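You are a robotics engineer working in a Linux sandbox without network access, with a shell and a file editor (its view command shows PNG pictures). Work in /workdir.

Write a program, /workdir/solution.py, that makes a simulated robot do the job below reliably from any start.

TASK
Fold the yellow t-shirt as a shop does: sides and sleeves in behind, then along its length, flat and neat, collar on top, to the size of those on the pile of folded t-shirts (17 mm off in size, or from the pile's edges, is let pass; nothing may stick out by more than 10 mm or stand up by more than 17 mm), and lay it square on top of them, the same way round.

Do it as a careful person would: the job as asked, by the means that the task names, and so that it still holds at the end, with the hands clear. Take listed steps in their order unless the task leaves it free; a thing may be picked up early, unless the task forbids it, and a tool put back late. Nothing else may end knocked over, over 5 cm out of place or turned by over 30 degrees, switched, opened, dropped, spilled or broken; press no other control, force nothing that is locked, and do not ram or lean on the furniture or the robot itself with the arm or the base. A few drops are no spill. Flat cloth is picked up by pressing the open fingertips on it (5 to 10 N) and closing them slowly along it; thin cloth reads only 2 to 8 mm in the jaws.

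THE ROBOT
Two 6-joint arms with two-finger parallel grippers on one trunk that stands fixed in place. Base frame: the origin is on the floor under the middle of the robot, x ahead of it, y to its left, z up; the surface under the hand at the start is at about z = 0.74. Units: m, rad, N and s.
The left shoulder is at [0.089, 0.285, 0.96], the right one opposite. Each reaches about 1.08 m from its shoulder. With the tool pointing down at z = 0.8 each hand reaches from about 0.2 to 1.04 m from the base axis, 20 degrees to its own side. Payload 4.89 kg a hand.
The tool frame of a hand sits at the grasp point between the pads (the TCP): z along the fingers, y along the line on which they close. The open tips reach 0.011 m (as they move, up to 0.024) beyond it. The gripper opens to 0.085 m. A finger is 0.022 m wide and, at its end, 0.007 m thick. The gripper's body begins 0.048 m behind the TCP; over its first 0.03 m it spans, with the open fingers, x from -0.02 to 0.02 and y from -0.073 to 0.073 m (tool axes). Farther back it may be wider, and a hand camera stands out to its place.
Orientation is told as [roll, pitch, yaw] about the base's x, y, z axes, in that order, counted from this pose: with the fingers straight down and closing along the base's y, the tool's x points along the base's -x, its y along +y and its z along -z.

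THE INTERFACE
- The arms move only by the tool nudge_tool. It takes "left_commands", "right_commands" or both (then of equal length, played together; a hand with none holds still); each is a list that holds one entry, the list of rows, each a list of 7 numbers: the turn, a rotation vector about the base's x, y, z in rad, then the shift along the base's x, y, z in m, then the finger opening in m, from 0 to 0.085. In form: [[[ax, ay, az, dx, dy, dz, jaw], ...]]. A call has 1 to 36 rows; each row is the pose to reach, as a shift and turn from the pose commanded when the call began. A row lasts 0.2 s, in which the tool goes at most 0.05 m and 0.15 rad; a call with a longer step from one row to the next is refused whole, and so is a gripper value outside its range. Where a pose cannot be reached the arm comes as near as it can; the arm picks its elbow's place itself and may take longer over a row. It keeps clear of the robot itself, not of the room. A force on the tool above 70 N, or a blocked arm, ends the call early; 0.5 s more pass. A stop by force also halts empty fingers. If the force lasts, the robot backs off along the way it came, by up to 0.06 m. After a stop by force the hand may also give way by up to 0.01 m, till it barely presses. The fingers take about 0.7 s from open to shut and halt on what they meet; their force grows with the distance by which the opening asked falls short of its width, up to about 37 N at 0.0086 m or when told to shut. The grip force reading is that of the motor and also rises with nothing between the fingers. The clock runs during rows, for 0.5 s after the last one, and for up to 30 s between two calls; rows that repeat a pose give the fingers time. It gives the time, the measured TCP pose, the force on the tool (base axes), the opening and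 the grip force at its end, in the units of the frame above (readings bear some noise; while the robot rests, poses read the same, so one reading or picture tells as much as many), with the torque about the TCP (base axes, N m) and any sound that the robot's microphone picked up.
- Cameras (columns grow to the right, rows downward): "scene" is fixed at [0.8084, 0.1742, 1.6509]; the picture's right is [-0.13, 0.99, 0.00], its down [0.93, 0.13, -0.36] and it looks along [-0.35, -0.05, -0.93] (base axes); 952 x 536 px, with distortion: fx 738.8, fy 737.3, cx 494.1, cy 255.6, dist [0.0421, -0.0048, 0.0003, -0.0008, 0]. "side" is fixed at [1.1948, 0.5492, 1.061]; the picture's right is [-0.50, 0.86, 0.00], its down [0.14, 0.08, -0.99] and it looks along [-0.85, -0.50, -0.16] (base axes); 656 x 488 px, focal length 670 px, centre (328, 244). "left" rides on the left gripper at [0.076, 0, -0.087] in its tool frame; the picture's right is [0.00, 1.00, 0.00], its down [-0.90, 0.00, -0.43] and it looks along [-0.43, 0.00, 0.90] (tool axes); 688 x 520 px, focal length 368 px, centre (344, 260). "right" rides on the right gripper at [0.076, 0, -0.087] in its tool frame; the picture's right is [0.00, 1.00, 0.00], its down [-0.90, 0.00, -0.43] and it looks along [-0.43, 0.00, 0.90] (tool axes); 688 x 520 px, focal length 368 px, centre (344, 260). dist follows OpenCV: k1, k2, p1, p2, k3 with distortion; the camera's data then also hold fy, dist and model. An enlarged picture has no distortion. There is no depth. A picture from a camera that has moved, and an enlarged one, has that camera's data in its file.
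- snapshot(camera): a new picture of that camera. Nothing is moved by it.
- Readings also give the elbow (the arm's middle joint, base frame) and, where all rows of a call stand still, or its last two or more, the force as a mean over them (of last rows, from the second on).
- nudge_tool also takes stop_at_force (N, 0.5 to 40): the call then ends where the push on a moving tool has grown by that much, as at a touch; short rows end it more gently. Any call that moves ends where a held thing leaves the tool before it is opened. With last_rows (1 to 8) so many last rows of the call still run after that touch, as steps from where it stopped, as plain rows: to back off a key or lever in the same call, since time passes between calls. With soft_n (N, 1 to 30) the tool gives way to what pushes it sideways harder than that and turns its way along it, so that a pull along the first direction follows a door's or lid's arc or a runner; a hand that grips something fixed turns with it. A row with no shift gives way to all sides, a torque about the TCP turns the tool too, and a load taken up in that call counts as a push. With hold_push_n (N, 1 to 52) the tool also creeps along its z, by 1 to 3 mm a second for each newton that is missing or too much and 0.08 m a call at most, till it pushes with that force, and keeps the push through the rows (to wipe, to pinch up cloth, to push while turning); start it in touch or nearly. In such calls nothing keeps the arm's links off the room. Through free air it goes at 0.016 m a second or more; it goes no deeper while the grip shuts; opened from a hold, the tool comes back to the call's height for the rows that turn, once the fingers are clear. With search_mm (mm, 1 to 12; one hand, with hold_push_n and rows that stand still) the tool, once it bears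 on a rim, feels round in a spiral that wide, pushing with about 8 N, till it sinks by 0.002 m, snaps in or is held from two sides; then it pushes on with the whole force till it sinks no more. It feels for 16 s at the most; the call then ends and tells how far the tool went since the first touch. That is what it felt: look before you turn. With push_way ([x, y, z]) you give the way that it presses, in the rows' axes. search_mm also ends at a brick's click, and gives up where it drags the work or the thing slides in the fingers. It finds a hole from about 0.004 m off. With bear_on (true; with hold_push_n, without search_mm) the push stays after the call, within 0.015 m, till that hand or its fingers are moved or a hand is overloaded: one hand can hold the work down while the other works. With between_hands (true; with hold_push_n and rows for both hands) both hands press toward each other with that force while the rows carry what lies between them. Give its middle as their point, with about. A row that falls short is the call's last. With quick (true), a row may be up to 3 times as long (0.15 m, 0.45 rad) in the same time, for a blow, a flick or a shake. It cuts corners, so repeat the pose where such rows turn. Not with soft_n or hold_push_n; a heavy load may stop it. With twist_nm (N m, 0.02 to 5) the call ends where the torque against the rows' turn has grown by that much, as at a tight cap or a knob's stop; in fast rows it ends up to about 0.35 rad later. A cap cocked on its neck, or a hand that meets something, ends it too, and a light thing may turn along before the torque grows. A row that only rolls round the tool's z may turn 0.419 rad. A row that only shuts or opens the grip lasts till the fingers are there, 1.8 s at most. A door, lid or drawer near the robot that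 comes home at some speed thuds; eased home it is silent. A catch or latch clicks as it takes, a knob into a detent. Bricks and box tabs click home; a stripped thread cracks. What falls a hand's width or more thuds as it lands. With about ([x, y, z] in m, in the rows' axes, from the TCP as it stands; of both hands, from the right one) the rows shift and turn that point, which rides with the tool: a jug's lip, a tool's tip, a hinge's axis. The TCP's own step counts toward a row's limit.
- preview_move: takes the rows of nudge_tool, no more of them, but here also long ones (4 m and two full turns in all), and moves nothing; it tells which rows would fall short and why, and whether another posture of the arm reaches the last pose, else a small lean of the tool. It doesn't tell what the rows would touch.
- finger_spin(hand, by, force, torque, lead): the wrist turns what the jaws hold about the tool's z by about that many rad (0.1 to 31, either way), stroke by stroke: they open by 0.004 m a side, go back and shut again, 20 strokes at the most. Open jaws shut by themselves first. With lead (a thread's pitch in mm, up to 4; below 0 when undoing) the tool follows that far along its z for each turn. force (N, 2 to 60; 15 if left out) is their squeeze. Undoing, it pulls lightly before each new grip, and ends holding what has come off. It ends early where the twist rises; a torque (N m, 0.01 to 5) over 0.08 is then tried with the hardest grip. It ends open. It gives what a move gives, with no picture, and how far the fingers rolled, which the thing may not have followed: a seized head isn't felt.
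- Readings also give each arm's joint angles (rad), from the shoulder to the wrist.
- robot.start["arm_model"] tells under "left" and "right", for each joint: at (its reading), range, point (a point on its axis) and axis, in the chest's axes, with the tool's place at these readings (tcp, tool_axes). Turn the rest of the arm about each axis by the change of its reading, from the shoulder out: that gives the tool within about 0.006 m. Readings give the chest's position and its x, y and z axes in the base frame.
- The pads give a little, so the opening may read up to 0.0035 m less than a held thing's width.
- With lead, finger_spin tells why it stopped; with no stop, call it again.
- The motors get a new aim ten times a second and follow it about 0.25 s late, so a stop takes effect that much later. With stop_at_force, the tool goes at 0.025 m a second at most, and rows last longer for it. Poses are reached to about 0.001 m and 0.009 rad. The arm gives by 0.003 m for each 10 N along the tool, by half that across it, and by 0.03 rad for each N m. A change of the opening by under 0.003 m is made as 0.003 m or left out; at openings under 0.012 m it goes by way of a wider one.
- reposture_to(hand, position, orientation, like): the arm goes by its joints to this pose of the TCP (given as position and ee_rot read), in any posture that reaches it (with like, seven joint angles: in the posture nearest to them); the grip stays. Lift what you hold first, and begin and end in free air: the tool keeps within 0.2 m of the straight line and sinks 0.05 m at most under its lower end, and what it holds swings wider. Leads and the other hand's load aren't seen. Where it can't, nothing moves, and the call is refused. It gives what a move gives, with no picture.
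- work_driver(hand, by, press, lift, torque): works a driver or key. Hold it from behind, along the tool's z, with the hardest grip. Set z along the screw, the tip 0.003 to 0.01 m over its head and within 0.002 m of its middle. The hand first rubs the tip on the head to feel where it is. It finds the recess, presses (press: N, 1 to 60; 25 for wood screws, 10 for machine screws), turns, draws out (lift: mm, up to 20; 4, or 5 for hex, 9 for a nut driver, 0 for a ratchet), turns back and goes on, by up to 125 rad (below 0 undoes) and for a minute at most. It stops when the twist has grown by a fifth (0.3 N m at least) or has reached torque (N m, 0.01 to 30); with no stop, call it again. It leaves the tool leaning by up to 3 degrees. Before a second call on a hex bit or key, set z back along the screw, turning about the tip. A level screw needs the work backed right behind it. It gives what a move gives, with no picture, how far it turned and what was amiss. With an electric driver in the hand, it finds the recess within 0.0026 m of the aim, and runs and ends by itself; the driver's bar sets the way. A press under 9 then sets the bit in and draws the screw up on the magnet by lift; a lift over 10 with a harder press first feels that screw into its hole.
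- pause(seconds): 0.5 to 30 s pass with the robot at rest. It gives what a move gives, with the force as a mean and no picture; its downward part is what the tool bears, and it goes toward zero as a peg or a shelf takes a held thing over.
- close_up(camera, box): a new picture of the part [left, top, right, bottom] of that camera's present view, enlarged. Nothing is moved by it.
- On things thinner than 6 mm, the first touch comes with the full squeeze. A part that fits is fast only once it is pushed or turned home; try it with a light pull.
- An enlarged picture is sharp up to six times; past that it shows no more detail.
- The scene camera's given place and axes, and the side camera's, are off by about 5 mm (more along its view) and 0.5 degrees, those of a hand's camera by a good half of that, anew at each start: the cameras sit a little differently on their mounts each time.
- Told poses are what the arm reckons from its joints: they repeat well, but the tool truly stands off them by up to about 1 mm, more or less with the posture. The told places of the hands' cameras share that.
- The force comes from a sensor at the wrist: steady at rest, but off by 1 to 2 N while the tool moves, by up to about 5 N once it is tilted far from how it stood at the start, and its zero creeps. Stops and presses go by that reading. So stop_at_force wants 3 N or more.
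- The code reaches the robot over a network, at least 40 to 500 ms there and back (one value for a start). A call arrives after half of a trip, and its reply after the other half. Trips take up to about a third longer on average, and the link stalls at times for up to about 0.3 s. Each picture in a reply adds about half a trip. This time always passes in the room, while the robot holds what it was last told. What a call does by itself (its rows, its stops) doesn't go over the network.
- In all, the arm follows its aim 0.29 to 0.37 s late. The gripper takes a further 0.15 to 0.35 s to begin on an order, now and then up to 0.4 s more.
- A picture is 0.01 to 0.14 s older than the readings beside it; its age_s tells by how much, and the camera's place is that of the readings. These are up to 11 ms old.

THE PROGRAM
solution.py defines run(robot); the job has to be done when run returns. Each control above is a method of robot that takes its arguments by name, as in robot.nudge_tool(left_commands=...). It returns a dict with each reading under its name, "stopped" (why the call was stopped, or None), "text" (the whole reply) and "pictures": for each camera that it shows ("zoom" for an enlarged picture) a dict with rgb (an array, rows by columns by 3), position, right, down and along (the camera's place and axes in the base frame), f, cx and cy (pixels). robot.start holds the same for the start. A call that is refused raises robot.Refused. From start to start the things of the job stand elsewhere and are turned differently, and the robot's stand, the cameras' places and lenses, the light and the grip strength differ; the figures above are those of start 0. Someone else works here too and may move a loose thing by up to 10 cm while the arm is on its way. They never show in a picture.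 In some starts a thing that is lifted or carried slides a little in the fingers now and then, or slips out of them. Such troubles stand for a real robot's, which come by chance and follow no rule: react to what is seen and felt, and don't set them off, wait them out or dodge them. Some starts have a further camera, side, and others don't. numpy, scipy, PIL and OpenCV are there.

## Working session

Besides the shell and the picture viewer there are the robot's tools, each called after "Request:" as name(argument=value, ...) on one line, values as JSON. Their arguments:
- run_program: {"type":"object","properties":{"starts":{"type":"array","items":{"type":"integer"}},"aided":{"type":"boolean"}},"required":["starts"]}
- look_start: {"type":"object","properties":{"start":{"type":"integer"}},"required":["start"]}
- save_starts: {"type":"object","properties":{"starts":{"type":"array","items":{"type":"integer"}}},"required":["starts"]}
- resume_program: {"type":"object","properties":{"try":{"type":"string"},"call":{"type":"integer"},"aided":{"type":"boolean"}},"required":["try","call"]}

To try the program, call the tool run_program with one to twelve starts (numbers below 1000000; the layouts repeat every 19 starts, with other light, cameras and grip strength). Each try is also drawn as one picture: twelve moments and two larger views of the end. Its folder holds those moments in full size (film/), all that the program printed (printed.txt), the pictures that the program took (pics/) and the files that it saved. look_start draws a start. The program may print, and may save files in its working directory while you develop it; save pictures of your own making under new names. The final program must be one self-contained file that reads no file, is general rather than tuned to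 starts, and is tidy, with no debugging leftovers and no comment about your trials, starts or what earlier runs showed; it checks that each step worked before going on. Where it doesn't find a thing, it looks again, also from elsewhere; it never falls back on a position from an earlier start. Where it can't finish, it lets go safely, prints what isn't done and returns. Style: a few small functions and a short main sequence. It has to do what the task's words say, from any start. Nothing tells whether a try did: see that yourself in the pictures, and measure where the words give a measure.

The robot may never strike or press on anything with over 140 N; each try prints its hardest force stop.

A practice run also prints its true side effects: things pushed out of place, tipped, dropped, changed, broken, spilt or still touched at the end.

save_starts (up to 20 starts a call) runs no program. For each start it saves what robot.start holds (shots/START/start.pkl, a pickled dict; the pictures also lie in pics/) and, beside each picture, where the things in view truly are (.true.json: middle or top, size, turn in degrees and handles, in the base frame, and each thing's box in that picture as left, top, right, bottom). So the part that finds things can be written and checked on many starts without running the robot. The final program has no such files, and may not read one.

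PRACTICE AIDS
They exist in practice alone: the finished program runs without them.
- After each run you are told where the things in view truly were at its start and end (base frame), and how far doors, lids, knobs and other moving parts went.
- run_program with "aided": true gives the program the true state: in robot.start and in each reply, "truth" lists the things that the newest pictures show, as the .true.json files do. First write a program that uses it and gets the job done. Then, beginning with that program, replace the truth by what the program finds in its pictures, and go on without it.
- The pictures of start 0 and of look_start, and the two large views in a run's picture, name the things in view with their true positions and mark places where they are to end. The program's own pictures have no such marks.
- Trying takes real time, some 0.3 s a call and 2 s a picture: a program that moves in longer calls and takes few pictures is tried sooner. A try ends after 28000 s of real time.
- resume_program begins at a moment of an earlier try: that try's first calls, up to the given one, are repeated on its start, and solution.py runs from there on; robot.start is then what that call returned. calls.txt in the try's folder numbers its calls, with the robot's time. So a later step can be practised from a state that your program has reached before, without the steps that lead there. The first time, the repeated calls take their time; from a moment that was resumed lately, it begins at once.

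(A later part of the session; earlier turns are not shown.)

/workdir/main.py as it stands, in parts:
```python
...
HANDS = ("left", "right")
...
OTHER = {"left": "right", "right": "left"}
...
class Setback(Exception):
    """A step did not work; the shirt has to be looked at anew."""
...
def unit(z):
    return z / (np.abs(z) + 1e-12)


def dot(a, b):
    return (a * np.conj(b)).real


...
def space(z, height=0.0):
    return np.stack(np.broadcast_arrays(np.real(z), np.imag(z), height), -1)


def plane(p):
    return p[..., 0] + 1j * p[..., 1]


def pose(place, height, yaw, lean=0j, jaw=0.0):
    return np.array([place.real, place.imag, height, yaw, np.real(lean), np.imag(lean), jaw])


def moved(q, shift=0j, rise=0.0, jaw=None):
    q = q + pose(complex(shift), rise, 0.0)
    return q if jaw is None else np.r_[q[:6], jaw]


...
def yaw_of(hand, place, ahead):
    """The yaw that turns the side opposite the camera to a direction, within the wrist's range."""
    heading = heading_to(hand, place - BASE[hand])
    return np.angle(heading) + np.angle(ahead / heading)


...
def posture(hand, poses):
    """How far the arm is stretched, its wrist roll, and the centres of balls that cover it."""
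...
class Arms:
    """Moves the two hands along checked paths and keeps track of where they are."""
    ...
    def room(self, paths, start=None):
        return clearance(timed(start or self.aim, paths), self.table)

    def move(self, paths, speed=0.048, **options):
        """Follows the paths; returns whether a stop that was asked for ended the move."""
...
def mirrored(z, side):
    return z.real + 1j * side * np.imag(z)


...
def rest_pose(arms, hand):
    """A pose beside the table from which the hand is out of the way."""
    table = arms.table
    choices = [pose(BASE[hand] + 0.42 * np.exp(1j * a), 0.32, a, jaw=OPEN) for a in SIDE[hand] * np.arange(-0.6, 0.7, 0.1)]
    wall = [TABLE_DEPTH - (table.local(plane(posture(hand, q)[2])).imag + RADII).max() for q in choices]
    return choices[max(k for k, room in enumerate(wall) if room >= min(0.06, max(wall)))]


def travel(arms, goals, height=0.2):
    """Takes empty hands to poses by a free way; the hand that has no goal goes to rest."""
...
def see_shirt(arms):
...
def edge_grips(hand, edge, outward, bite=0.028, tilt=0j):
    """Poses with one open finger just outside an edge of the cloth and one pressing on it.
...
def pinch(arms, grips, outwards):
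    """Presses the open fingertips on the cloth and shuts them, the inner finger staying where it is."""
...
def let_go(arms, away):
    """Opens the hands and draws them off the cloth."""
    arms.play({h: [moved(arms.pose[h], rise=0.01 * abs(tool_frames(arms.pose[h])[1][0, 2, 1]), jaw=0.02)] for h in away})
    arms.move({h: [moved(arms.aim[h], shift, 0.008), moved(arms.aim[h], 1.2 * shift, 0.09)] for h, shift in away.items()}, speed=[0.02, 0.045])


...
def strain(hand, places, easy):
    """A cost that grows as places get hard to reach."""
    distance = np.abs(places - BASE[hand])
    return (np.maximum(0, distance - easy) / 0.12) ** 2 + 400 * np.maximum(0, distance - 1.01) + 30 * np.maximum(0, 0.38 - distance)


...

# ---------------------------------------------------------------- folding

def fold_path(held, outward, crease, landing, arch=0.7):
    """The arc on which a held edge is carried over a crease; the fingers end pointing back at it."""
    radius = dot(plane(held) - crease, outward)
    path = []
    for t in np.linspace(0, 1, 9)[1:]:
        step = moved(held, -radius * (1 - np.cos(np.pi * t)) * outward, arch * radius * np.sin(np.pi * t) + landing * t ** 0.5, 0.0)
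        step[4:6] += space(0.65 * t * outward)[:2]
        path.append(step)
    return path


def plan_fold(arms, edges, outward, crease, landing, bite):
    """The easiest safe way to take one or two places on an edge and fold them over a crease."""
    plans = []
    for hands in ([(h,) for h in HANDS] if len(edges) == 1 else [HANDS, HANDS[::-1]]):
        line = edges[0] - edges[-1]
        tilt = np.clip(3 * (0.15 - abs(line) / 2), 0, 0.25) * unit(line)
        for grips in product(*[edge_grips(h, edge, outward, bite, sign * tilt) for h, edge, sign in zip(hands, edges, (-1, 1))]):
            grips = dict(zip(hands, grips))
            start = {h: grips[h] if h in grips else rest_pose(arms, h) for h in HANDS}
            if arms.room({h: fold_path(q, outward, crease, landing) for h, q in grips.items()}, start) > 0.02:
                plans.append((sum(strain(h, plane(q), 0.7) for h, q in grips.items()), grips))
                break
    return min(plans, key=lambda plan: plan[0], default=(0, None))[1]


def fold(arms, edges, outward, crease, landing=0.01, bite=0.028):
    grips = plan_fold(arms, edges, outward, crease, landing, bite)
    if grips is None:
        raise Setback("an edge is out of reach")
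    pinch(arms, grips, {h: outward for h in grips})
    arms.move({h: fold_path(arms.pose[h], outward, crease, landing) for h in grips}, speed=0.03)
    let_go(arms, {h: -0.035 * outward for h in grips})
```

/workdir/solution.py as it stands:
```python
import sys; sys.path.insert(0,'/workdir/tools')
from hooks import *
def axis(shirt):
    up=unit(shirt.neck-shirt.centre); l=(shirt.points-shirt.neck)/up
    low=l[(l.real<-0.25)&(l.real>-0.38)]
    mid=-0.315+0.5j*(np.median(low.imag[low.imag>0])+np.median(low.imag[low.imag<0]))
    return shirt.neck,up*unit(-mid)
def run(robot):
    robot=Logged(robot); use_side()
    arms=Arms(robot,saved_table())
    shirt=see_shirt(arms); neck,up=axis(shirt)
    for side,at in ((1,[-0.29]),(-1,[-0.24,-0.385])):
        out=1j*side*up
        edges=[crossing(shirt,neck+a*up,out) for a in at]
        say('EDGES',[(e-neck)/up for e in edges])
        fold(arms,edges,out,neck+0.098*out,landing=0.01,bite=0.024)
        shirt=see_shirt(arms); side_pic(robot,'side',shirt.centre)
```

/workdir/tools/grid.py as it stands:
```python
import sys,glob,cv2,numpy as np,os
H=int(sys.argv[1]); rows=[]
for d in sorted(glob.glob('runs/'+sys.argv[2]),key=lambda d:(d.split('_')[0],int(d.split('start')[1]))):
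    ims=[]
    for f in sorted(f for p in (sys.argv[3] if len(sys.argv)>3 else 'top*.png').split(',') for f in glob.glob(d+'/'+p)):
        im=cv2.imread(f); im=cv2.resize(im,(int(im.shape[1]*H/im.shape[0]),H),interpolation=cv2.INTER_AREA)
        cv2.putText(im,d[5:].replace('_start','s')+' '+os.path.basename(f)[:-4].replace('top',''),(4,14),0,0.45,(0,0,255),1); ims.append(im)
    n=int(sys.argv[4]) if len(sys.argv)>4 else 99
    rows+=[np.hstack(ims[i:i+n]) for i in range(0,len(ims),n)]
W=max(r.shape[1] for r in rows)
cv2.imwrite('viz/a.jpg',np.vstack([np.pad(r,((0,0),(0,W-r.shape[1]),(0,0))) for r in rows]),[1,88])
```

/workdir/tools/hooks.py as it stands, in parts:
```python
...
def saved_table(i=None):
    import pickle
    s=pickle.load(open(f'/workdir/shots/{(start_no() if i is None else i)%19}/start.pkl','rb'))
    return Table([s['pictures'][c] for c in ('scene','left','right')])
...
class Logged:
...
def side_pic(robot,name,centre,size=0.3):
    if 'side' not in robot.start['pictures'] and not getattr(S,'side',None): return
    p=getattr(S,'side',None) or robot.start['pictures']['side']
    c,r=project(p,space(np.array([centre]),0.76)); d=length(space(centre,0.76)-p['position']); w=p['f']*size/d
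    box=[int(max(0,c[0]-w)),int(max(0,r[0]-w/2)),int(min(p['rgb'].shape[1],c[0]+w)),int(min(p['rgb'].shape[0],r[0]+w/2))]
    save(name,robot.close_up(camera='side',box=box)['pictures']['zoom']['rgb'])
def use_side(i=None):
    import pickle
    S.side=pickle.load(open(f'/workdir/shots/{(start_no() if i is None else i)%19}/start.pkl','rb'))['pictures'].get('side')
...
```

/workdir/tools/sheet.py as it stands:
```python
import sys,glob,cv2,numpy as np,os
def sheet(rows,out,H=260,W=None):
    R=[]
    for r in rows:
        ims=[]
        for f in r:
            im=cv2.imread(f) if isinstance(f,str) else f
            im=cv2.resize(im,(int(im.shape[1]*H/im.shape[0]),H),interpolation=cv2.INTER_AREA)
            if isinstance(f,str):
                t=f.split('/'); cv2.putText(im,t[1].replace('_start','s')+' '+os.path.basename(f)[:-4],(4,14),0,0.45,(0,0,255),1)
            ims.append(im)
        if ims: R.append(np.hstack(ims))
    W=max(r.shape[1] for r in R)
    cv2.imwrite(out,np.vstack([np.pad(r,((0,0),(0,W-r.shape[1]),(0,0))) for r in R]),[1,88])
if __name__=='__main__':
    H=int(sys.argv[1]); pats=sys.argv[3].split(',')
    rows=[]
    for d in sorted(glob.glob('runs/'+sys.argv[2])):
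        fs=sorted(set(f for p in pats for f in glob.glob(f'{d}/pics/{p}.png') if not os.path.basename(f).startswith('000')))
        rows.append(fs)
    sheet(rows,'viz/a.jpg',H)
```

View /workdir/viz/a.jpg

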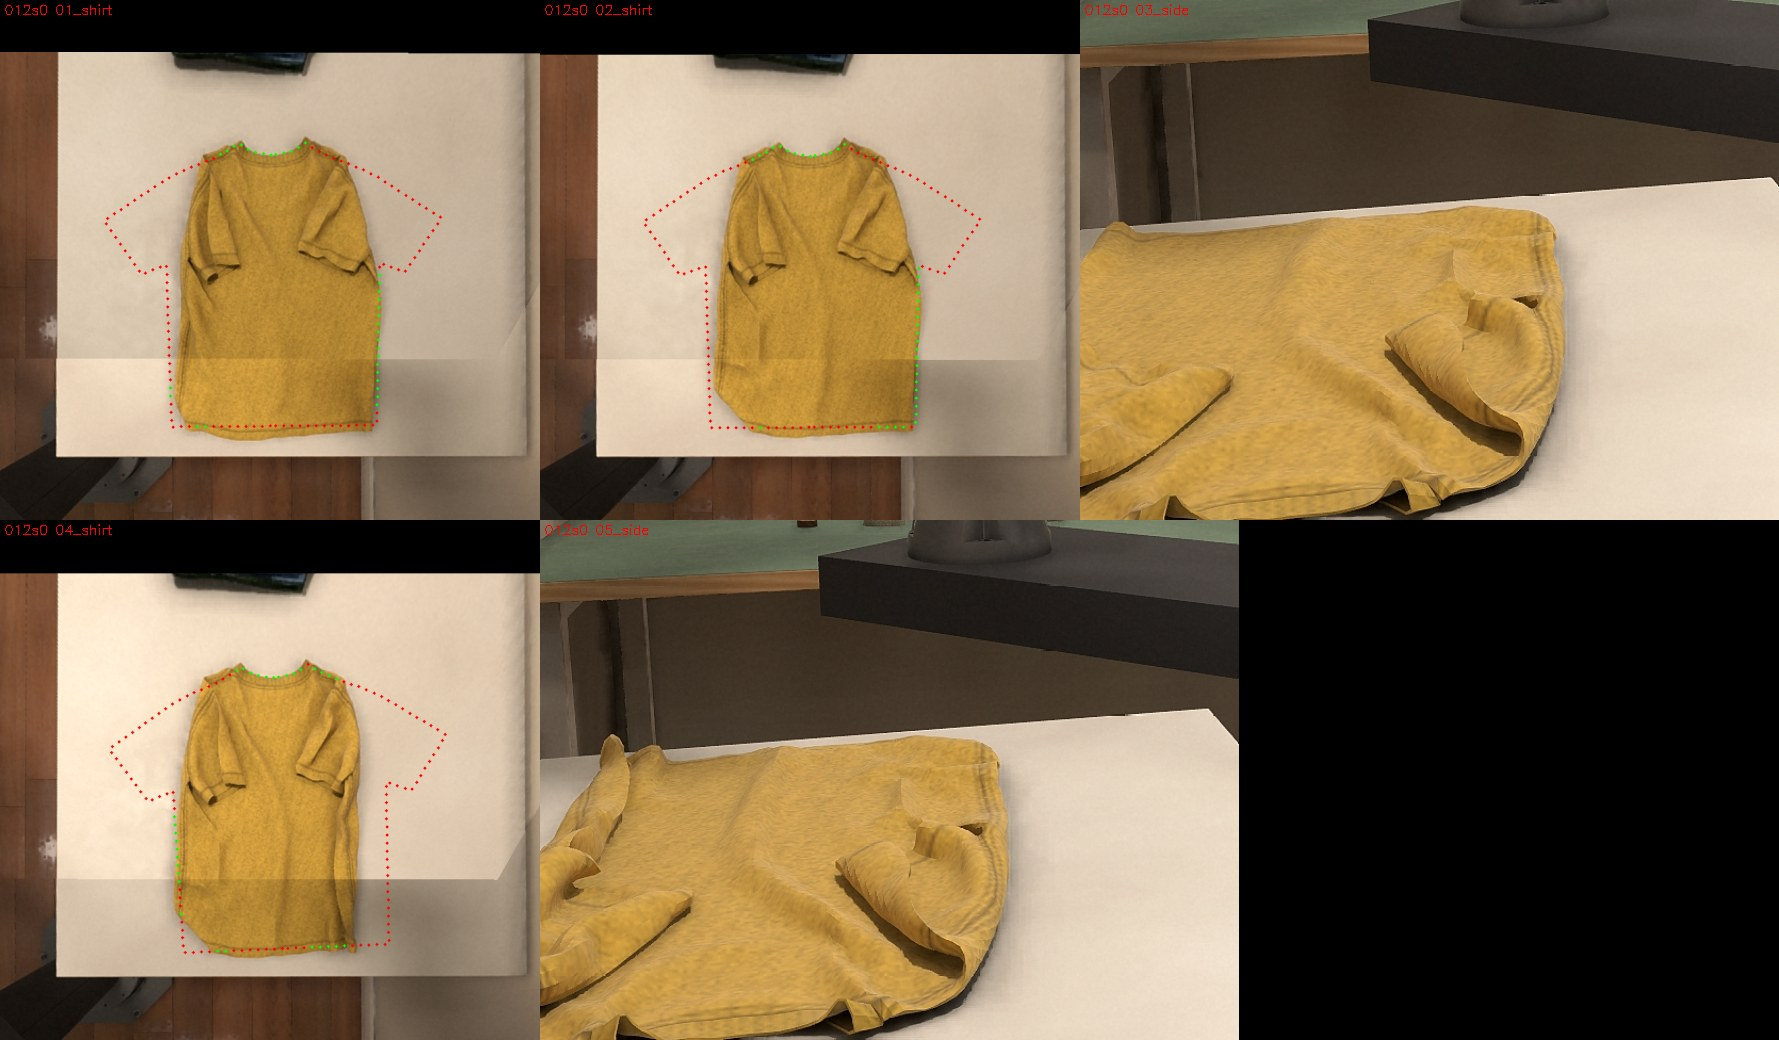

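```bash
cd /workdir && ls runs/005_start0/pics runs/005_start3/pics | head -60; cat runs/005_start0/solution.py | head -120; cat tools/osheet.py
```

```text
runs/005_start0/pics:
000_left.json
000_left.png
000_right.json
000_right.png
000_scene.json
000_scene.png
000_side.json
000_side.png
007_side.json
007_side.png
012_right.json
012_right.png
013_scene.json
013_scene.png
019_side.json
019_side.png
025_right.json
025_right.png
026_scene.json
026_scene.png
027_side.json
027_side.png
028_zoom.json
028_zoom.png
029_zoom.json
029_zoom.png

runs/005_start3/pics:
000_left.json
000_left.png
000_right.json
000_right.png
000_scene.json
000_scene.png
000_side.json
000_side.png
006_side.json
006_side.png
012_right.json
012_right.png
013_scene.json
013_scene.png
020_side.json
020_side.png
025_right.json
025_right.png
026_scene.json
026_scene.png
027_side.json
027_side.png
028_zoom.json
028_zoom.png
029_zoom.json
029_zoom.png
import sys; sys.path.insert(0,'/workdir/tools')
from base import *
from table import *
def run(robot):
    b=Bot(robot); k={0:0,1:1,2:2,3:3,4:4,15:5}[start_no()]
    C,U,V,_=find_table([robot.start['pictures'][c] for c in ('scene','left','right')])
    T=lambda u,v,z:C+u*U+v*V+(Z+z)*UP
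    yu=ang(U)
    K=lambda:(np.array(b.shirt()['own_corners']),np.array(b.shirt()['neck']))
    oc,nk=K()
    a=ang(oc[2]-oc[3])-np.arctan2(0.190,0.021)
    H=lambda x,y:flat(oc[3]+Rot.from_rotvec([0,0,a]).apply([x-0.691,y+0.036,0]))
    def look(side=False):
        b.move({'left':[(b.p['left']+0.05*UP,),(T(0.12,-0.3,0.3),rot(0),0.085)],'right':[(b.p['right']+0.05*UP,),(T(0.21,0.27,0.40),rot(yu,-0.25*U),0.085)]},tag='look')
        b.snap('right'); b.snap('scene')
        if side: b.snap('side')
    def lay(half,far,hang,vc=0.27,u0=0.04,u1=0.46,stretch=False):
        ys={h:yaw_for(h,b.p[h],U,near=ang(-b.want[h][:,0])) for h in HANDS}
        mid=(b.p['left']+b.p['right'])/2; d0=(b.p['left']-b.p['right'])/2*[1,1,0]
        us,ue=(u0,u1) if far else (u1,u0); f=U*(1 if far else -1)
        top=T(us,vc,hang+0.06)
        m1=at(0.6*mid+0.4*top,0.25)
        b.move({h:[(at(b.p[h],0.08),),(m1+SIDE[h]*unit(unit(d0)-V)*min(half,norm(d0)+0.03),),(top-SIDE[h]*V*half,rot(ys[h]))] for h in HANDS},tag='lift')
        if stretch:
            b.move({h:[(top-SIDE[h]*V*(half+0.08),)] for h in HANDS},tag='spread',stop_at_force=3)
            half=norm(b.p['left']-b.p['right'])/2-0.008
        b.snap('side')
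        P=[(T(us,vc,hang+0.02)+0.02*f,0),(T(ue,vc,0.10)-0.07*f,0.3),(T(ue,vc,0.035),0.5)]
        b.move({h:[(p-SIDE[h]*V*half,rot(ys[h],-l*f)) for p,l in P] for h in HANDS},tag='lay')
        b.release({h:0.03*f+0.015*UP for h in HANDS})
    A=H(0.692,-0.055); B=H(0.636,0.148) if k!=5 else H(0.742,0.172)
    b.pinch({'left':(B,a),'right':(A,a-0.3)},above=0.07)
    lay(0.18,k in(0,1,2,5),0.34,stretch=True)
    look()
    oc,nk=K()
    if k in (0,1,5):
        e=unit(flat(oc[1]-oc[0])); n=leftof(e); n*=np.sign(n@(flat(b.shirt()['centre'])-oc[0]))
        pa,pb=oc[1]-0.015*e+0.008*n,oc[0]+0.015*e+0.008*n; ca=cb=n; half=0.12; hem=True
    else:
        ea,eb=unit(flat(oc[2]-nk)),unit(flat(oc[3]-nk))
        s_={2:0.11,3:0.14,4:0.17}[k]
        pa,pb=nk+s_*ea,nk+s_*eb; ca,cb=leftof(ea),leftof(eb); half=s_*0.93; hem=False
    aleft=(pa-pb)@np.array([0.3,1,0])>0
    G={'left':(pa,ca),'right':(pb,cb)} if aleft else {'left':(pb,cb),'right':(pa,ca)}
    b.pinch({h:(p,yaw_for(h,p,c)) for h,(p,c) in G.items()},w=0.035)
    collar_far=aleft
    lay(half,collar_far!=hem,0.38,stretch=True)
    look(True)
    b.zoom('right',[0,0,344,260]);b.zoom('right',[344,0,688,260])
    oc,nk=K()
    hm=(oc[0]+oc[1])/2; up=unit(flat(nk-hm))
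    if b.shirt()['lies_open']<0.8: return
    def arc(p,line,out,y,hgt=0.6,lean=0.6):
        r=(p-line)@out; q=p-r*out; ym=y
        return [(at(q+out*r*np.cos(t)*(1 if t<np.pi/2 else (r-0.012)/r),0.03+0.01*t/np.pi+hgt*r*np.sin(t)),rot(y,out*lean*t/np.pi)) for t in np.linspace(0,np.pi,9)[1:]]
    for j,(ih,ic) in enumerate(((1,2),(0,3))):
        out=leftof(up)*np.sign(leftof(up)@(oc[ih]-hm)); line=hm+0.0945*out
        sl=unit(0.8*out-0.6*up); cd=unit(-0.6*out-0.8*up)
        cuff=oc[ic]+(0.045 if k%2 else 0.015)*cd-0.004*sl; hemp=oc[ih]+0.02*up-0.002*out
        items=[(cuff,sl if k<4 else cd),(hemp,out if k not in(1,4) else up)]
        if k in (1,4): items[1]=(hemp+0.005*up-0.006*out,up)
        if j==0:
            if (cuff-hemp)@U<0: items=items[::-1]
            G={h:(p,yaw_for(h,p,c)) for h,(p,c) in zip(HANDS,items)}
            b.pinch(G,w=0.035)
            b.move({h:arc(p,line,out,y) for h,(p,y) in G.items()},step=0.035,tag='fold')
            b.release({h:-0.02*out+0.015*UP for h in G})
            look(True)
        else:
            for p,c in items:
                y=yaw_for('right',p,c)
                b.pinch({'right':(p,y)},w=0.035)
                b.move({'right':arc(p,line,out,y)},step=0.035,tag='fold')
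                b.release({'right':-0.02*out+0.015*UP})
                look(True)
import sys,glob,os; sys.path.insert(0,'/workdir/tools')
from geo import *
from sheet import sheet
def yellow(rgb):
    hsv=cv2.cvtColor(rgb,cv2.COLOR_RGB2HSV)
    return (hsv[...,0]>14)&(hsv[...,0]<34)&(hsv[...,1]>135)&(hsv[...,2]>50)
def top(f,size=0.6,px=400,z=0.745):
    p=loadpic(f); m=yellow(p['rgb']).astype(np.uint8)
    n,l,st,c=cv2.connectedComponentsWithStats(m)
    if n<2: return np.zeros((px,px,3),np.uint8)
    r,cc=np.nonzero(l==1+st[1:,4].argmax()); P=hit(p,np.stack([cc,r],1)[::7].astype(float),z); c=(P.min(0)+P.max(0))/2
    im,ok=ortho(p,c[0]-size/2,c[0]+size/2,c[1]-size/2,c[1]+size/2,size/px,z); im=im[:px,:px,::-1].copy()
    t=f.split('/'); cv2.putText(im,t[-3].replace('_start','s')+' '+os.path.basename(f)[:-4],(4,14),0,0.45,(0,0,255),1)
    return im
if __name__=='__main__':
    px=int(sys.argv[1]); size=float(sys.argv[4]) if len(sys.argv)>4 else 0.6
    rows=[[top(f,size,px) for f in sorted(set(f for p in sys.argv[3].split(',') for f in glob.glob(f'{d}/pics/{p}.png'))) if '/000_' not in f] for d in sorted(glob.glob('runs/'+sys.argv[2]))]
    if len(sys.argv)>5:
        a=sum(rows,[]); n=int(sys.argv[5]); rows=[a[i:i+n] for i in range(0,len(a),n)]
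    sheet(rows,'viz/a.jpg',px)
```

```bash
cd /workdir && python3 tools/osheet.py 380 '005_*' '0*_right' 0.6 5; ls runs/005_*/pics/*_right.png | grep -v 000_
```

```text
runs/005_start0/pics/012_right.png
runs/005_start0/pics/025_right.png
runs/005_start1/pics/012_right.png
runs/005_start1/pics/024_right.png
runs/005_start15/pics/012_right.png
runs/005_start15/pics/025_right.png
runs/005_start15/pics/037_right.png
runs/005_start15/pics/047_right.png
runs/005_start15/pics/057_right.png
runs/005_start2/pics/012_right.png
runs/005_start2/pics/025_right.png
runs/005_start3/pics/012_right.png
runs/005_start3/pics/025_right.png
runs/005_start4/pics/012_right.png
runs/005_start4/pics/025_right.png
runs/005_start4/pics/037_right.png
runs/005_start4/pics/047_right.png
runs/005_start4/pics/057_right.png
```

View /workdir/viz/a.jpg

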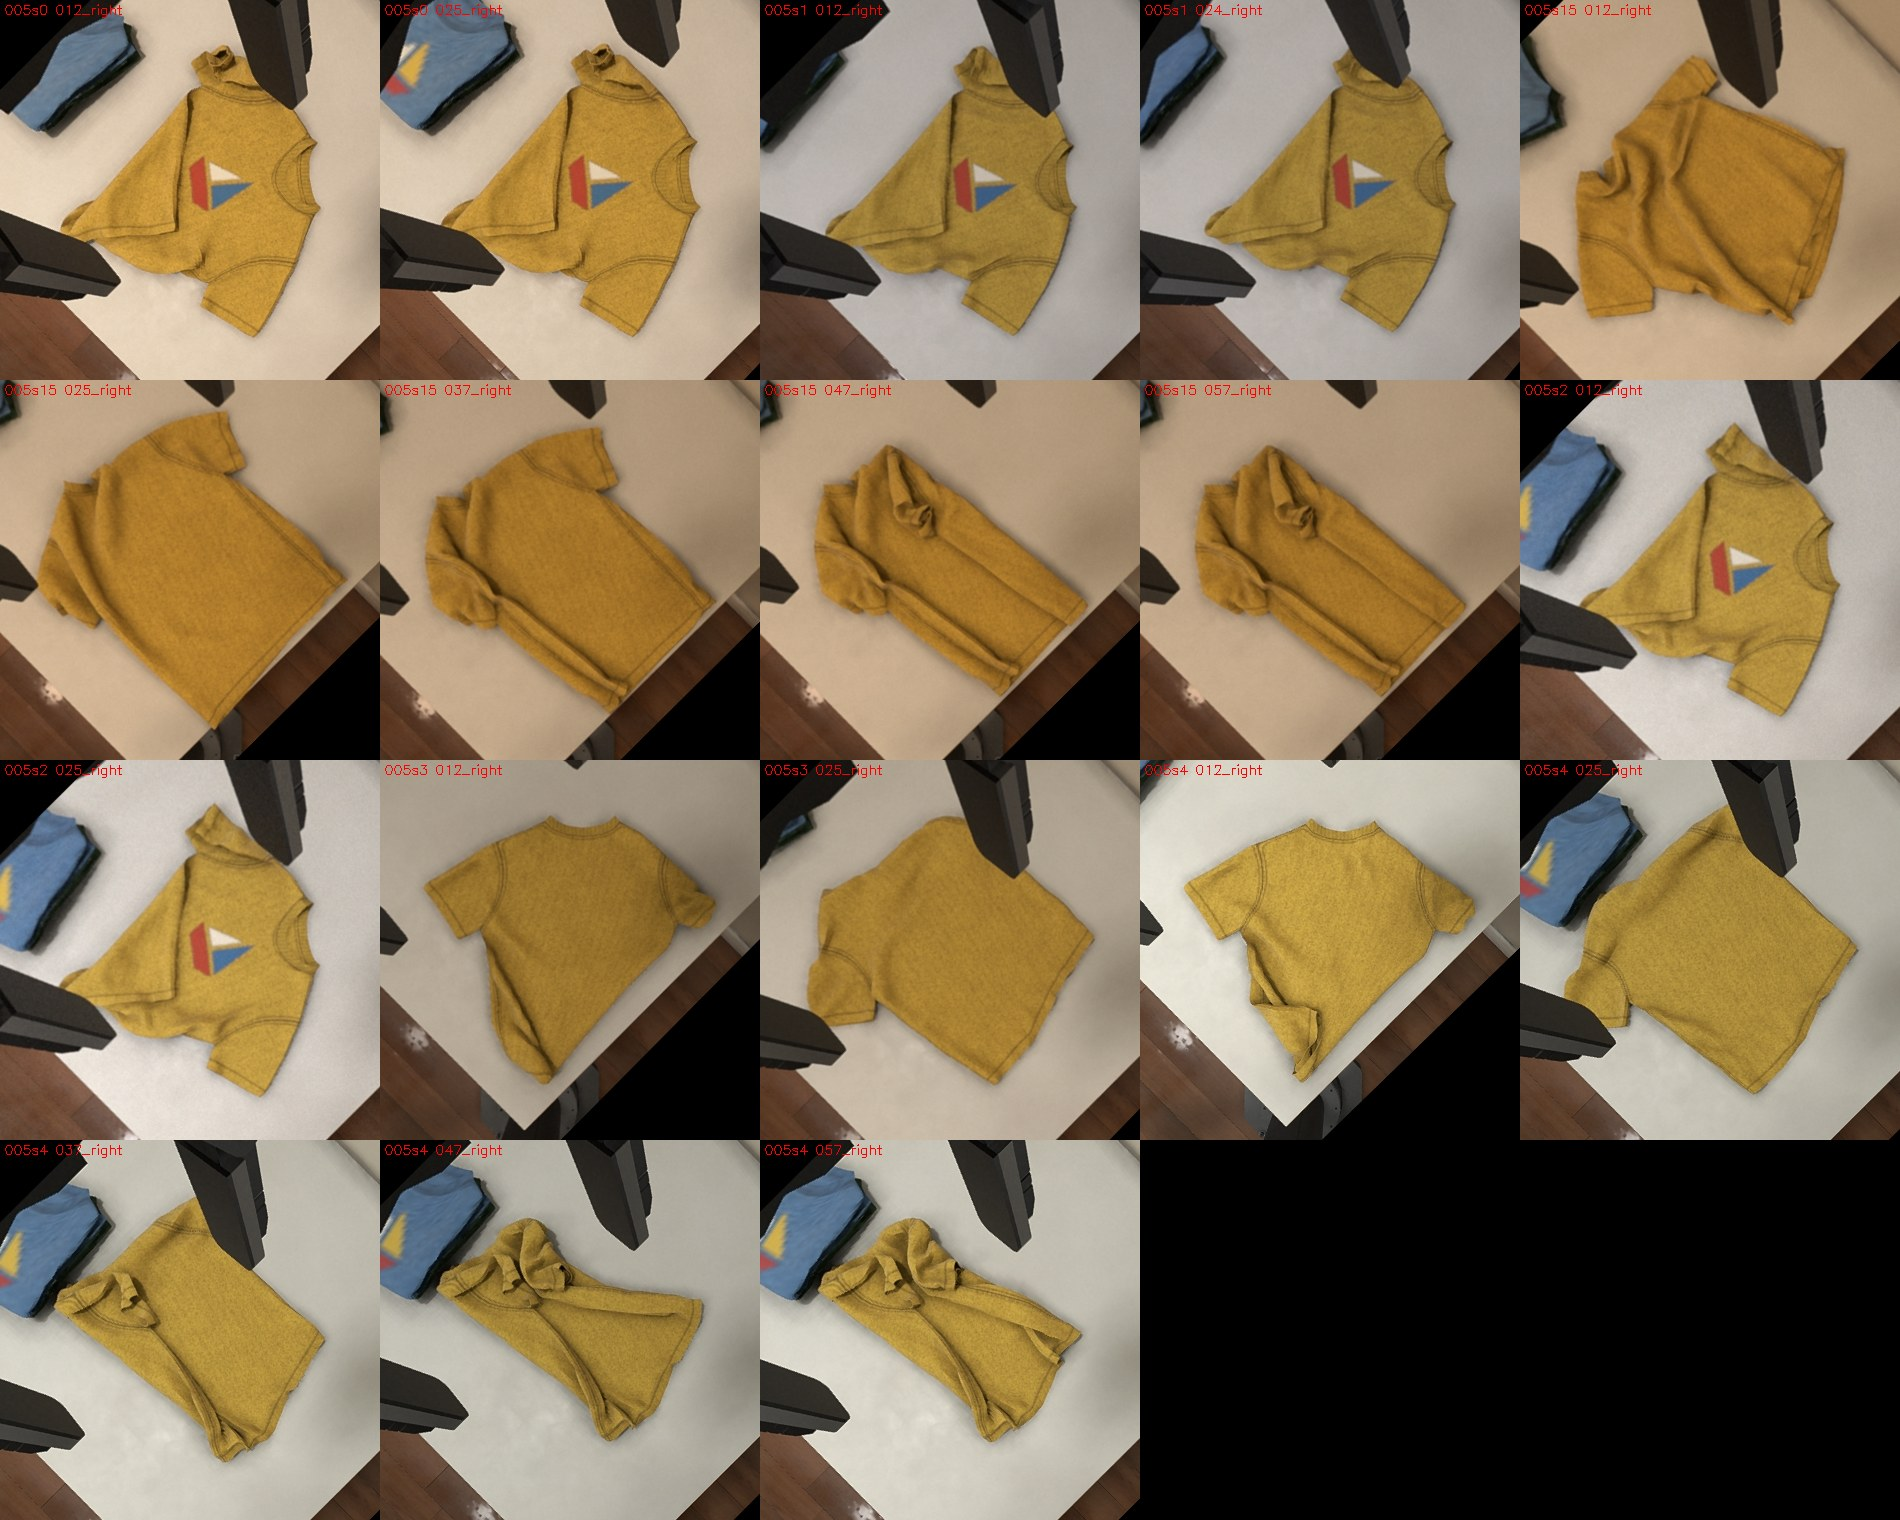

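```bash
cd /workdir && python3 - <<'EOF'
s=open('main.py').read()
i=s.index('# ---------------------------------------------------------------- folding')
s=s[:i]+'''# ---------------------------------------------------------------- folding

def alone(arms, options):
    """The easiest of several (hand, path) for which there is room while the other hand rests."""
    rest = {h: rest_pose(arms, h) for h in HANDS}
    for hand, path in sorted(options, key=lambda o: strain(o[0], plane(np.array(o[1])), 0.7).max() + 0.05 * abs(posture(*o)[1]).max()):
        if arms.room({hand: path[1:]}, {**rest, hand: path[0]}) > 0.02:
            return hand, path
    raise Setback("the work is out of reach")


def sweep(arms, begin, end, height=0.006):
    """Brushes over the cloth with shut fingers, which turns a loose flap outward."""
    way = unit(end - begin)
    options = []
    for h, ahead in product(HANDS, (1j * way, -1j * way)):
        q = pose(begin, height, yaw_of(h, begin, ahead), 0.25 * way)
        options.append((h, [moved(q, rise=0.1), moved(q, rise=0.01), q, moved(q, end - begin), moved(q, end - begin + 0.01 * way, 0.08)]))
    hand, path = alone(arms, options)
    travel(arms, {hand: path[0]})
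    arms.move({hand: path[1:]}, speed=[0.04, 0.01, 0.03, 0.045])


def fold_path(held, outward, crease, square, landing, arch=0.7):
    """The arc on which a held edge is carried over a crease; the fingers end pointing back at it."""
    radius = dot(plane(held) - crease, square)
    path = []
    for t in np.linspace(0, 1, 9)[1:]:
        step = moved(held, -radius * (1 - np.cos(np.pi * t)) * square, arch * radius * np.sin(np.pi * t) + landing * t ** 0.5, 0.0)
        turn = 2 * t * np.angle(square / outward)
        step[3] += turn
        step[4:6] += space(0.65 * t * outward * np.exp(1j * turn))[:2]
        path.append(step)
    return path


def fold(arms, edge, outward, crease, square, landing=0.014, bite=0.028):
    """Takes an edge in one hand and folds it over a crease that runs square to a direction."""
    options = [(h, [q] + fold_path(q, outward, crease, square, landing)) for h in HANDS for q in edge_grips(h, edge, outward, bite)]
    hand, path = alone(arms, options)
    pinch(arms, {hand: path[0]}, {hand: outward})
    arms.move({hand: fold_path(arms.pose[hand], outward, crease, square, landing)}, speed=0.04)
    let_go(arms, {hand: -0.035 * square ** 2 / outward})
'''
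open('main.py','w').write(s)
EOF
cat >> tools/hooks.py <<'EOF'
def axis(shirt):
    up=unit(shirt.neck-shirt.centre); l=(shirt.points-shirt.neck)/up
    low=l[(l.real<-0.25)&(l.real>-0.38)]
    mid=-0.315+0.5j*(np.median(low.imag[low.imag>0])+np.median(low.imag[low.imag<0]))
    return shirt.neck,up*unit(-mid)
EOF
cat > solution.py <<'EOF'
import sys; sys.path.insert(0,'/workdir/tools')
from hooks import *
def run(robot):
    robot=Logged(robot); use_side()
    arms=Arms(robot,saved_table())
    shirt=see_shirt(arms); neck,up=axis(shirt)
    for side in (1,-1):
        sweep(arms,neck+up*(-0.12+0.0j),neck+up*mirrored(-0.14+0.27j,side))
    shirt=see_shirt(arms); side_pic(robot,'side',shirt.centre)
EOF
python3 tools/mock2.py 0 '011_start0/pics/035_right.png' '011_start0/pics/037_right.png' 2>&1 | head -13;  cut -c1-200 /tmp/runs/999_start0/log.txt | grep '^\['
```

```text
begin Sat Dec 26 03:55:21 2026
   SHIRT area 0.116 up False score 131 {'neck': (0.87, 0.96), 'shoulder': (0.34, 0.25), 'sleeve': (0.0, 0.0), 'cuff': (0.0, 0.0), 'armpit': (0.0, 0.0), 'side': (0.13, 0.79), 'hem': (0.14, 0.16)}
   SHIRT area 0.116 up False score 131 {'neck': (0.87, 0.96), 'shoulder': (0.34, 0.25), 'sleeve': (0.0, 0.0), 'cuff': (0.0, 0.0), 'armpit': (0.0, 0.0), 'side': (0.13, 0.79), 'hem': (0.14, 0.16)}
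clock 19.6
[1 t=2.1 w=0] travel<survey<see_shirt | l [0.4066, 0.6571, 1.0845] F[0.0, 0.0, 0.0] j0.085 | r [0.631, -0.0506, 1.163] F[0.0, 0.0, 0.0] j0.085 
[2] snapshot {'camera': 'right'} survey<see_shirt
[3 t=3.6 w=0] travel<survey<see_shirt | l [0.4066, 0.6571, 1.0845] F[0.0, 0.0, 0.0] j0.085 | r [0.6216, -0.06, 1.164] F[0.0, 0.0, 0.0] j0.085 
[4] snapshot {'camera': 'right'} survey<see_shirt
[5 t=5.7 w=1] travel<sweep | l [0.4066, 0.6571, 1.0845] F[0.0, 0.0, 0.0] j0.085 | r [0.7466, -0.0078, 0.8697] F[0.0, 0.0, 0.0] j0.004 
[6 t=9.4 w=1] sweep | r [0.5296, 0.1703, 0.8497] F[0.0, 0.0, 0.0] j0.004 
[7 t=11.5 w=1] travel<sweep | l [0.4066, 0.6571, 1.0845] F[0.0, 0.0, 0.0] j0.085 | r [0.7379, 0.0006, 0.8697] F[0.0, 0.0, 0.0] j0.004 
[8 t=15.2 w=1] sweep | r [0.9263, -0.2075, 0.8497] F[0.0, 0.0, 0.0] j0.004 
[9 t=18.1 w=1] travel<survey<see_shirt | l [0.4066, 0.6571, 1.0845] F[0.0, 0.0, 0.0] j0.085 | r [0.631, -0.0506, 1.163] F[0.0, 0.0, 0.0] j0.085 
[10] snapshot {'camera': 'right'} survey<see_shirt
[11 t=19.6 w=1] travel<survey<see_shirt | l [0.4066, 0.6571, 1.0845] F[0.0, 0.0, 0.0] j0.085 | r [0.6216, -0.06, 1.164] F[0.0, 0.0, 0.0] j0.085 
[12] snapshot {'camera': 'right'} survey<see_shirt
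[13] close_up {'camera': 'side', 'box': [0, 269, 325, 488]} side_pic
```

Request:
resume_program(try="011_start0", call=27, aided=true)

```text
start 0: the program ran to its end; ended at 94 s after 13 calls; force stops 0; side effects: none; picture: runs/013_start0/film.png
truly, at the start (base frame, m): yellow t-shirt middle [0.686, 0.063, 0.766], its own corners (two of the hem, then the upper outer ends) [[0.696, 0.046, 0.741], [0.706, 0.113, 0.741], [0.712, 0.154, 0.745], [0.691, -0.036, 0.741]], the middle of its top edge [0.759, 0.152, 0.741], 24% lying open; folded blue t-shirt middle [0.931, 0.26, 0.771], turned -137.0 degrees
truly, at the end (base frame, m): yellow t-shirt middle [0.772, -0.105, 0.744], its own corners (two of the hem, then the upper outer ends) [[0.68, -0.334, 0.742], [0.53, -0.124, 0.742], [0.698, 0.132, 0.751], [0.859, -0.188, 0.756]], the middle of its top edge [0.921, 0.007, 0.742], 87% lying open
```

```bash
cd /workdir && python3 tools/grid.py 520 '013_*' 'top*.png' 3; cut -c1-200 runs/013_start0/log.txt | grep -v '   K'
```

```text
begin Sat Dec 26 03:55:47 2026
[1 t=70.5 w=4] travel<survey<see_shirt | l [0.4069, 0.6573, 1.0849] F[-0.2, 0.0, 0.4] j0.0853 | r [0.631, -0.0503, 1.1638] F[-1.2, -0.1, 0.2] j0.0853 
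[2] snapshot {'camera': 'right'} survey<see_shirt
[3 t=73.0 w=8] travel<survey<see_shirt | l [0.407, 0.6567, 1.0849] F[-0.2, -0.1, 0.1] j0.0853 | r [0.6217, -0.0601, 1.1648] F[1.4, -0.4, 0.2] j0.0853 
[4] snapshot {'camera': 'right'} survey<see_shirt
   SHIRT area 0.116 up False score 132 {'neck': (0.87, 0.96), 'shoulder': (0.34, 0.26), 'sleeve': (0.0, 0.0), 'cuff': (0.0, 0.0), 'armpit': (0.0, 0.0), 'side': (0.12, 0.82), 'hem': (0.13, 0.16)}
[5 t=76.5 w=14] travel<sweep | l [0.4071, 0.6569, 1.0849] F[-0.2, -0.2, 0.1] j0.0853 | r [0.7466, -0.0076, 0.87] F[-0.6, -0.2, -0.3] j0.0 
[6 t=80.6 w=42] sweep | r [0.5292, 0.17, 0.8494] F[-0.1, 0.0, -0.6] j0.0 
[7 t=83.0 w=47] travel<sweep | l [0.407, 0.6569, 1.0849] F[-0.2, -0.1, 0.1] j0.0853 | r [0.7376, 0.0001, 0.8702] F[0.4, 0.1, 0.5] j0.0 
[8 t=87.1 w=67] sweep | r [0.9258, -0.2072, 0.8498] F[0.6, -0.3, -0.2] j0.0 
[9 t=90.4 w=72] travel<survey<see_shirt | l [0.4068, 0.657, 1.0849] F[-0.2, 0.0, 0.1] j0.0853 | r [0.6302, -0.0509, 1.1638] F[-1.1, 0.6, -0.5] j0.0853 
[10] snapshot {'camera': 'right'} survey<see_shirt
[11 t=92.8 w=75] travel<survey<see_shirt | l [0.4069, 0.6567, 1.0849] F[-0.3, -0.1, 0.6] j0.0853 | r [0.6217, -0.0605, 1.1646] F[1.4, -0.1, 0.2] j0.0853 
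[12] snapshot {'camera': 'right'} survey<see_shirt
   SHIRT area 0.132 up False score 245 {'neck': (0.9, 0.95), 'shoulder': (0.9, 0.38), 'sleeve': (0.89, 0.0), 'cuff': (0.78, 0.08), 'armpit': (0.47, 0.16), 'side': (0.56, 0.59), 'hem': (0.46, 0.54)}
[13] close_up {'camera': 'side', 'box': [0, 287, 245, 488]} side_pic
```

View /workdir/viz/a.jpg

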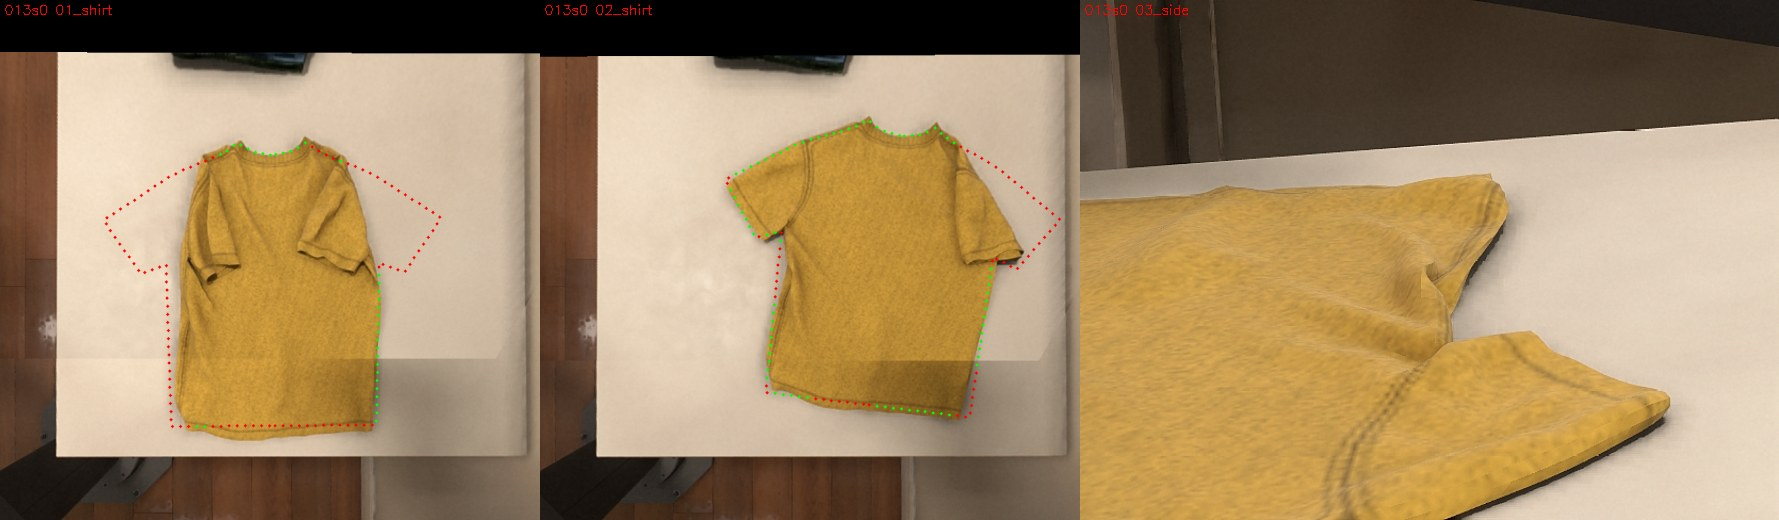

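```bash
cd /workdir && python3 - <<'EOF'
s=open('main.py').read()
i=s.index('def alone(arms'); j=s.index('def fold_path')
s=s[:i]+'''def easiest(arms, options):
    """The easiest of several sets of paths for which there is room; a hand without a path rests."""
    def effort(paths):
        return sum(strain(h, plane(np.array(p)), 0.7).max() + 0.05 * abs(posture(h, p)[1]).max() for h, p in paths.items())

    rest = {h: rest_pose(arms, h) for h in HANDS}
    for paths in sorted(options, key=effort):
        if arms.room({h: p[1:] for h, p in paths.items()}, {**rest, **{h: p[0] for h, p in paths.items()}}) > 0.02:
            return paths
    raise Setback("the work is out of reach")


def follow(arms, paths, speed):
    travel(arms, {h: p[0] for h, p in paths.items()})
    arms.move({h: p[1:] for h, p in paths.items()}, speed)


def sweep(arms, pin, begin, end, height=0.006):
    """Holds the cloth down with one hand and brushes over it with the other, which turns a loose flap outward."""
    way, options = unit(end - begin), []
    for h, a, b in product(HANDS, (-way, way, 1j * way, -1j * way), (way, 1j * way, -1j * way)):
        q, p = pose(begin, height, yaw_of(h, begin, a), -0.1 * way), pose(pin, 0.004, yaw_of(OTHER[h], pin, b), 0.4 * way)
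        last = pose(end, height, q[3], 0.3 * way)
        options.append({h: [moved(q, rise=0.1), moved(q, rise=0.01), q, last, moved(last, 0.01 * way, 0.08)],
                        OTHER[h]: [moved(p, rise=0.1), moved(p, rise=0.01), p, p, moved(p, rise=0.08)]})
    follow(arms, easiest(arms, options), [0.04, 0.008, 0.03, 0.045])


'''+s[j:]
s=s.replace('''    options = [(h, [q] + fold_path(q, outward, crease, square, landing)) for h in HANDS for q in edge_grips(h, edge, outward, bite)]
    hand, path = alone(arms, options)
''','''    options = [{h: [q] + fold_path(q, outward, crease, square, landing)} for h in HANDS for q in edge_grips(h, edge, outward, bite)]
    (hand, path), = easiest(arms, options).items()
''')
open('main.py','w').write(s)
EOF
cat > solution.py <<'EOF'
import sys; sys.path.insert(0,'/workdir/tools')
from hooks import *
def run(robot):
    robot=Logged(robot); use_side()
    arms=Arms(robot,saved_table())
    shirt=see_shirt(arms); neck,up=axis(shirt)
    for side in (1,-1):
        at=lambda z:neck+up*mirrored(z,side)
        sweep(arms,at(-0.13-0.115j),at(-0.12+0.005j),at(-0.14+0.27j))
    shirt=see_shirt(arms); side_pic(robot,'side',shirt.centre)
EOF
python3 tools/mock2.py 0 '011_start0/pics/035_right.png' '011_start0/pics/037_right.png' 2>&1 | head -13;  cut -c1-200 /tmp/runs/999_start0/log.txt | grep '^\['
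```

```text
begin Sat Dec 26 03:58:20 2026
   SHIRT area 0.116 up False score 131 {'neck': (0.87, 0.96), 'shoulder': (0.34, 0.25), 'sleeve': (0.0, 0.0), 'cuff': (0.0, 0.0), 'armpit': (0.0, 0.0), 'side': (0.13, 0.79), 'hem': (0.14, 0.16)}
   SHIRT area 0.116 up False score 131 {'neck': (0.87, 0.96), 'shoulder': (0.34, 0.25), 'sleeve': (0.0, 0.0), 'cuff': (0.0, 0.0), 'armpit': (0.0, 0.0), 'side': (0.13, 0.79), 'hem': (0.14, 0.16)}
clock 21.8
[1 t=2.1 w=0] travel<survey<see_shirt | l [0.4066, 0.6571, 1.0845] F[0.0, 0.0, 0.0] j0.085 | r [0.631, -0.0506, 1.163] F[0.0, 0.0, 0.0] j0.085 
[2] snapshot {'camera': 'right'} survey<see_shirt
[3 t=3.6 w=0] travel<survey<see_shirt | l [0.4066, 0.6571, 1.0845] F[0.0, 0.0, 0.0] j0.085 | r [0.6216, -0.06, 1.164] F[0.0, 0.0, 0.0] j0.085 
[4] snapshot {'camera': 'right'} survey<see_shirt
[5 t=7.5 w=1] travel<follow<sweep | l [0.7364, 0.0011, 0.8704] F[0.0, 0.0, 0.0] j0.004 | r [0.8257, -0.0965, 0.8666] F[0.0, 0.0, 0.0] j0.004 
[6 t=11.0 w=1] follow<sweep | l [0.5305, 0.1696, 0.8494] F[0.0, 0.0, 0.0] j0.004 | r [0.8257, -0.0965, 0.8466] F[0.0, 0.0, 0.0] j0.004 
[7 t=12.9 w=1] travel<follow<sweep | l [0.6454, 0.0753, 0.8666] F[0.0, 0.0, 0.0] j0.004 | r [0.7472, -0.0092, 0.8704] F[0.0, 0.0, 0.0] j0.004 
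[8 t=16.4 w=1] follow<sweep | l [0.6454, 0.0753, 0.8466] F[0.0, 0.0, 0.0] j0.004 | r [0.9255, -0.2067, 0.8494] F[0.0, 0.0, 0.0] j0.004 
[9 t=20.3 w=1] travel<survey<see_shirt | l [0.4066, 0.6571, 1.0845] F[0.0, 0.0, 0.0] j0.085 | r [0.631, -0.0506, 1.163] F[0.0, 0.0, 0.0] j0.085 
[10] snapshot {'camera': 'right'} survey<see_shirt
[11 t=21.8 w=1] travel<survey<see_shirt | l [0.4066, 0.6571, 1.0845] F[0.0, 0.0, 0.0] j0.085 | r [0.6216, -0.06, 1.164] F[0.0, 0.0, 0.0] j0.085 
[12] snapshot {'camera': 'right'} survey<see_shirt
[13] close_up {'camera': 'side', 'box': [0, 269, 325, 488]} side_pic
```

Request:
resume_program(try="011_start0", call=27, aided=true)

```text
start 0: the program ran to its end; ended at 99 s after 13 calls; force stops 0; side effects: none; picture: runs/014_start0/film.png
truly, at the start (base frame, m): yellow t-shirt middle [0.686, 0.063, 0.766], its own corners (two of the hem, then the upper outer ends) [[0.696, 0.046, 0.741], [0.706, 0.113, 0.741], [0.712, 0.154, 0.745], [0.691, -0.036, 0.741]], the middle of its top edge [0.759, 0.152, 0.741], 24% lying open; folded blue t-shirt middle [0.931, 0.26, 0.771], turned -137.0 degrees
truly, at the end (base frame, m): yellow t-shirt middle [0.579, 0.073, 0.747], its own corners (two of the hem, then the upper outer ends) [[0.651, -0.155, 0.745], [0.419, -0.09, 0.742], [0.496, 0.132, 0.761], [0.64, 0.085, 0.76]], the middle of its top edge [0.605, 0.244, 0.745], 70% lying open
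```

```bash
cd /workdir && python3 tools/grid.py 520 '014_*' 'top*.png' 3; cut -c1-200 runs/014_start0/log.txt | grep -v '   K'
```

```text
begin Sat Dec 26 03:58:48 2026
[1 t=70.5 w=5] travel<survey<see_shirt | l [0.4065, 0.6571, 1.0848] F[-0.3, 0.0, 0.3] j0.0853 | r [0.6311, -0.0505, 1.1639] F[-1.6, 0.3, 0.4] j0.0853 
[2] snapshot {'camera': 'right'} survey<see_shirt
[3 t=73.0 w=9] travel<survey<see_shirt | l [0.4065, 0.6567, 1.0848] F[-0.3, -0.3, -0.1] j0.0853 | r [0.6216, -0.0603, 1.1646] F[1.4, -0.4, 0.2] j0.0853 
[4] snapshot {'camera': 'right'} survey<see_shirt
   SHIRT area 0.116 up False score 131 {'neck': (0.87, 0.95), 'shoulder': (0.34, 0.26), 'sleeve': (0.0, 0.0), 'cuff': (0.0, 0.0), 'armpit': (0.0, 0.0), 'side': (0.13, 0.8), 'hem': (0.13, 0.16)}
[5 t=79.2 w=19] travel<follow<sweep | l [0.7368, 0.002, 0.8712] F[-0.2, -0.3, 0.1] j0.0 | r [0.8253, -0.0967, 0.8665] F[-0.5, 0.1, 0.1] j0.0 
[6 t=83.1 w=59] follow<sweep | l [0.5293, 0.1708, 0.8499] F[0.0, 0.1, 0.2] j0.0 | r [0.8258, -0.0962, 0.8466] F[-0.4, 0.1, -0.4] j0.0 
[7 t=86.4 w=68] travel<follow<sweep | l [0.6447, 0.0752, 0.8668] F[-0.2, -0.8, 0.1] j0.0 | r [0.7474, -0.0089, 0.8708] F[0.3, -0.3, 0.2] j0.0 
[8 t=90.4 w=99] follow<sweep | l [0.6447, 0.0752, 0.8464] F[-0.1, -1.4, -0.6] j0.0 | r [0.9255, -0.206, 0.8498] F[0.8, 0.0, 0.0] j0.0 
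[9 t=94.7 w=106] travel<survey<see_shirt | l [0.4059, 0.6565, 1.0849] F[-0.4, -0.5, 0.6] j0.0848 | r [0.6305, -0.0507, 1.1634] F[-1.3, 0.4, 0.2] j0.0853 
[10] snapshot {'camera': 'right'} survey<see_shirt
[11 t=97.4 w=111] travel<survey<see_shirt | l [0.4063, 0.6567, 1.0848] F[0.0, -0.4, 0.2] j0.0848 | r [0.6221, -0.0602, 1.164] F[1.3, -0.2, 0.0] j0.0848 
[12] snapshot {'camera': 'right'} survey<see_shirt
   SHIRT area 0.104 up False score 120 {'neck': (0.74, 0.66), 'shoulder': (0.19, 0.81), 'sleeve': (0.0, 0.17), 'cuff': (0.0, 0.0), 'armpit': (0.0, 0.0), 'side': (0.47, 0.0), 'hem': (0.07, 0.01)}
[13] close_up {'camera': 'side', 'box': [0, 262, 461, 488]} side_pic
```

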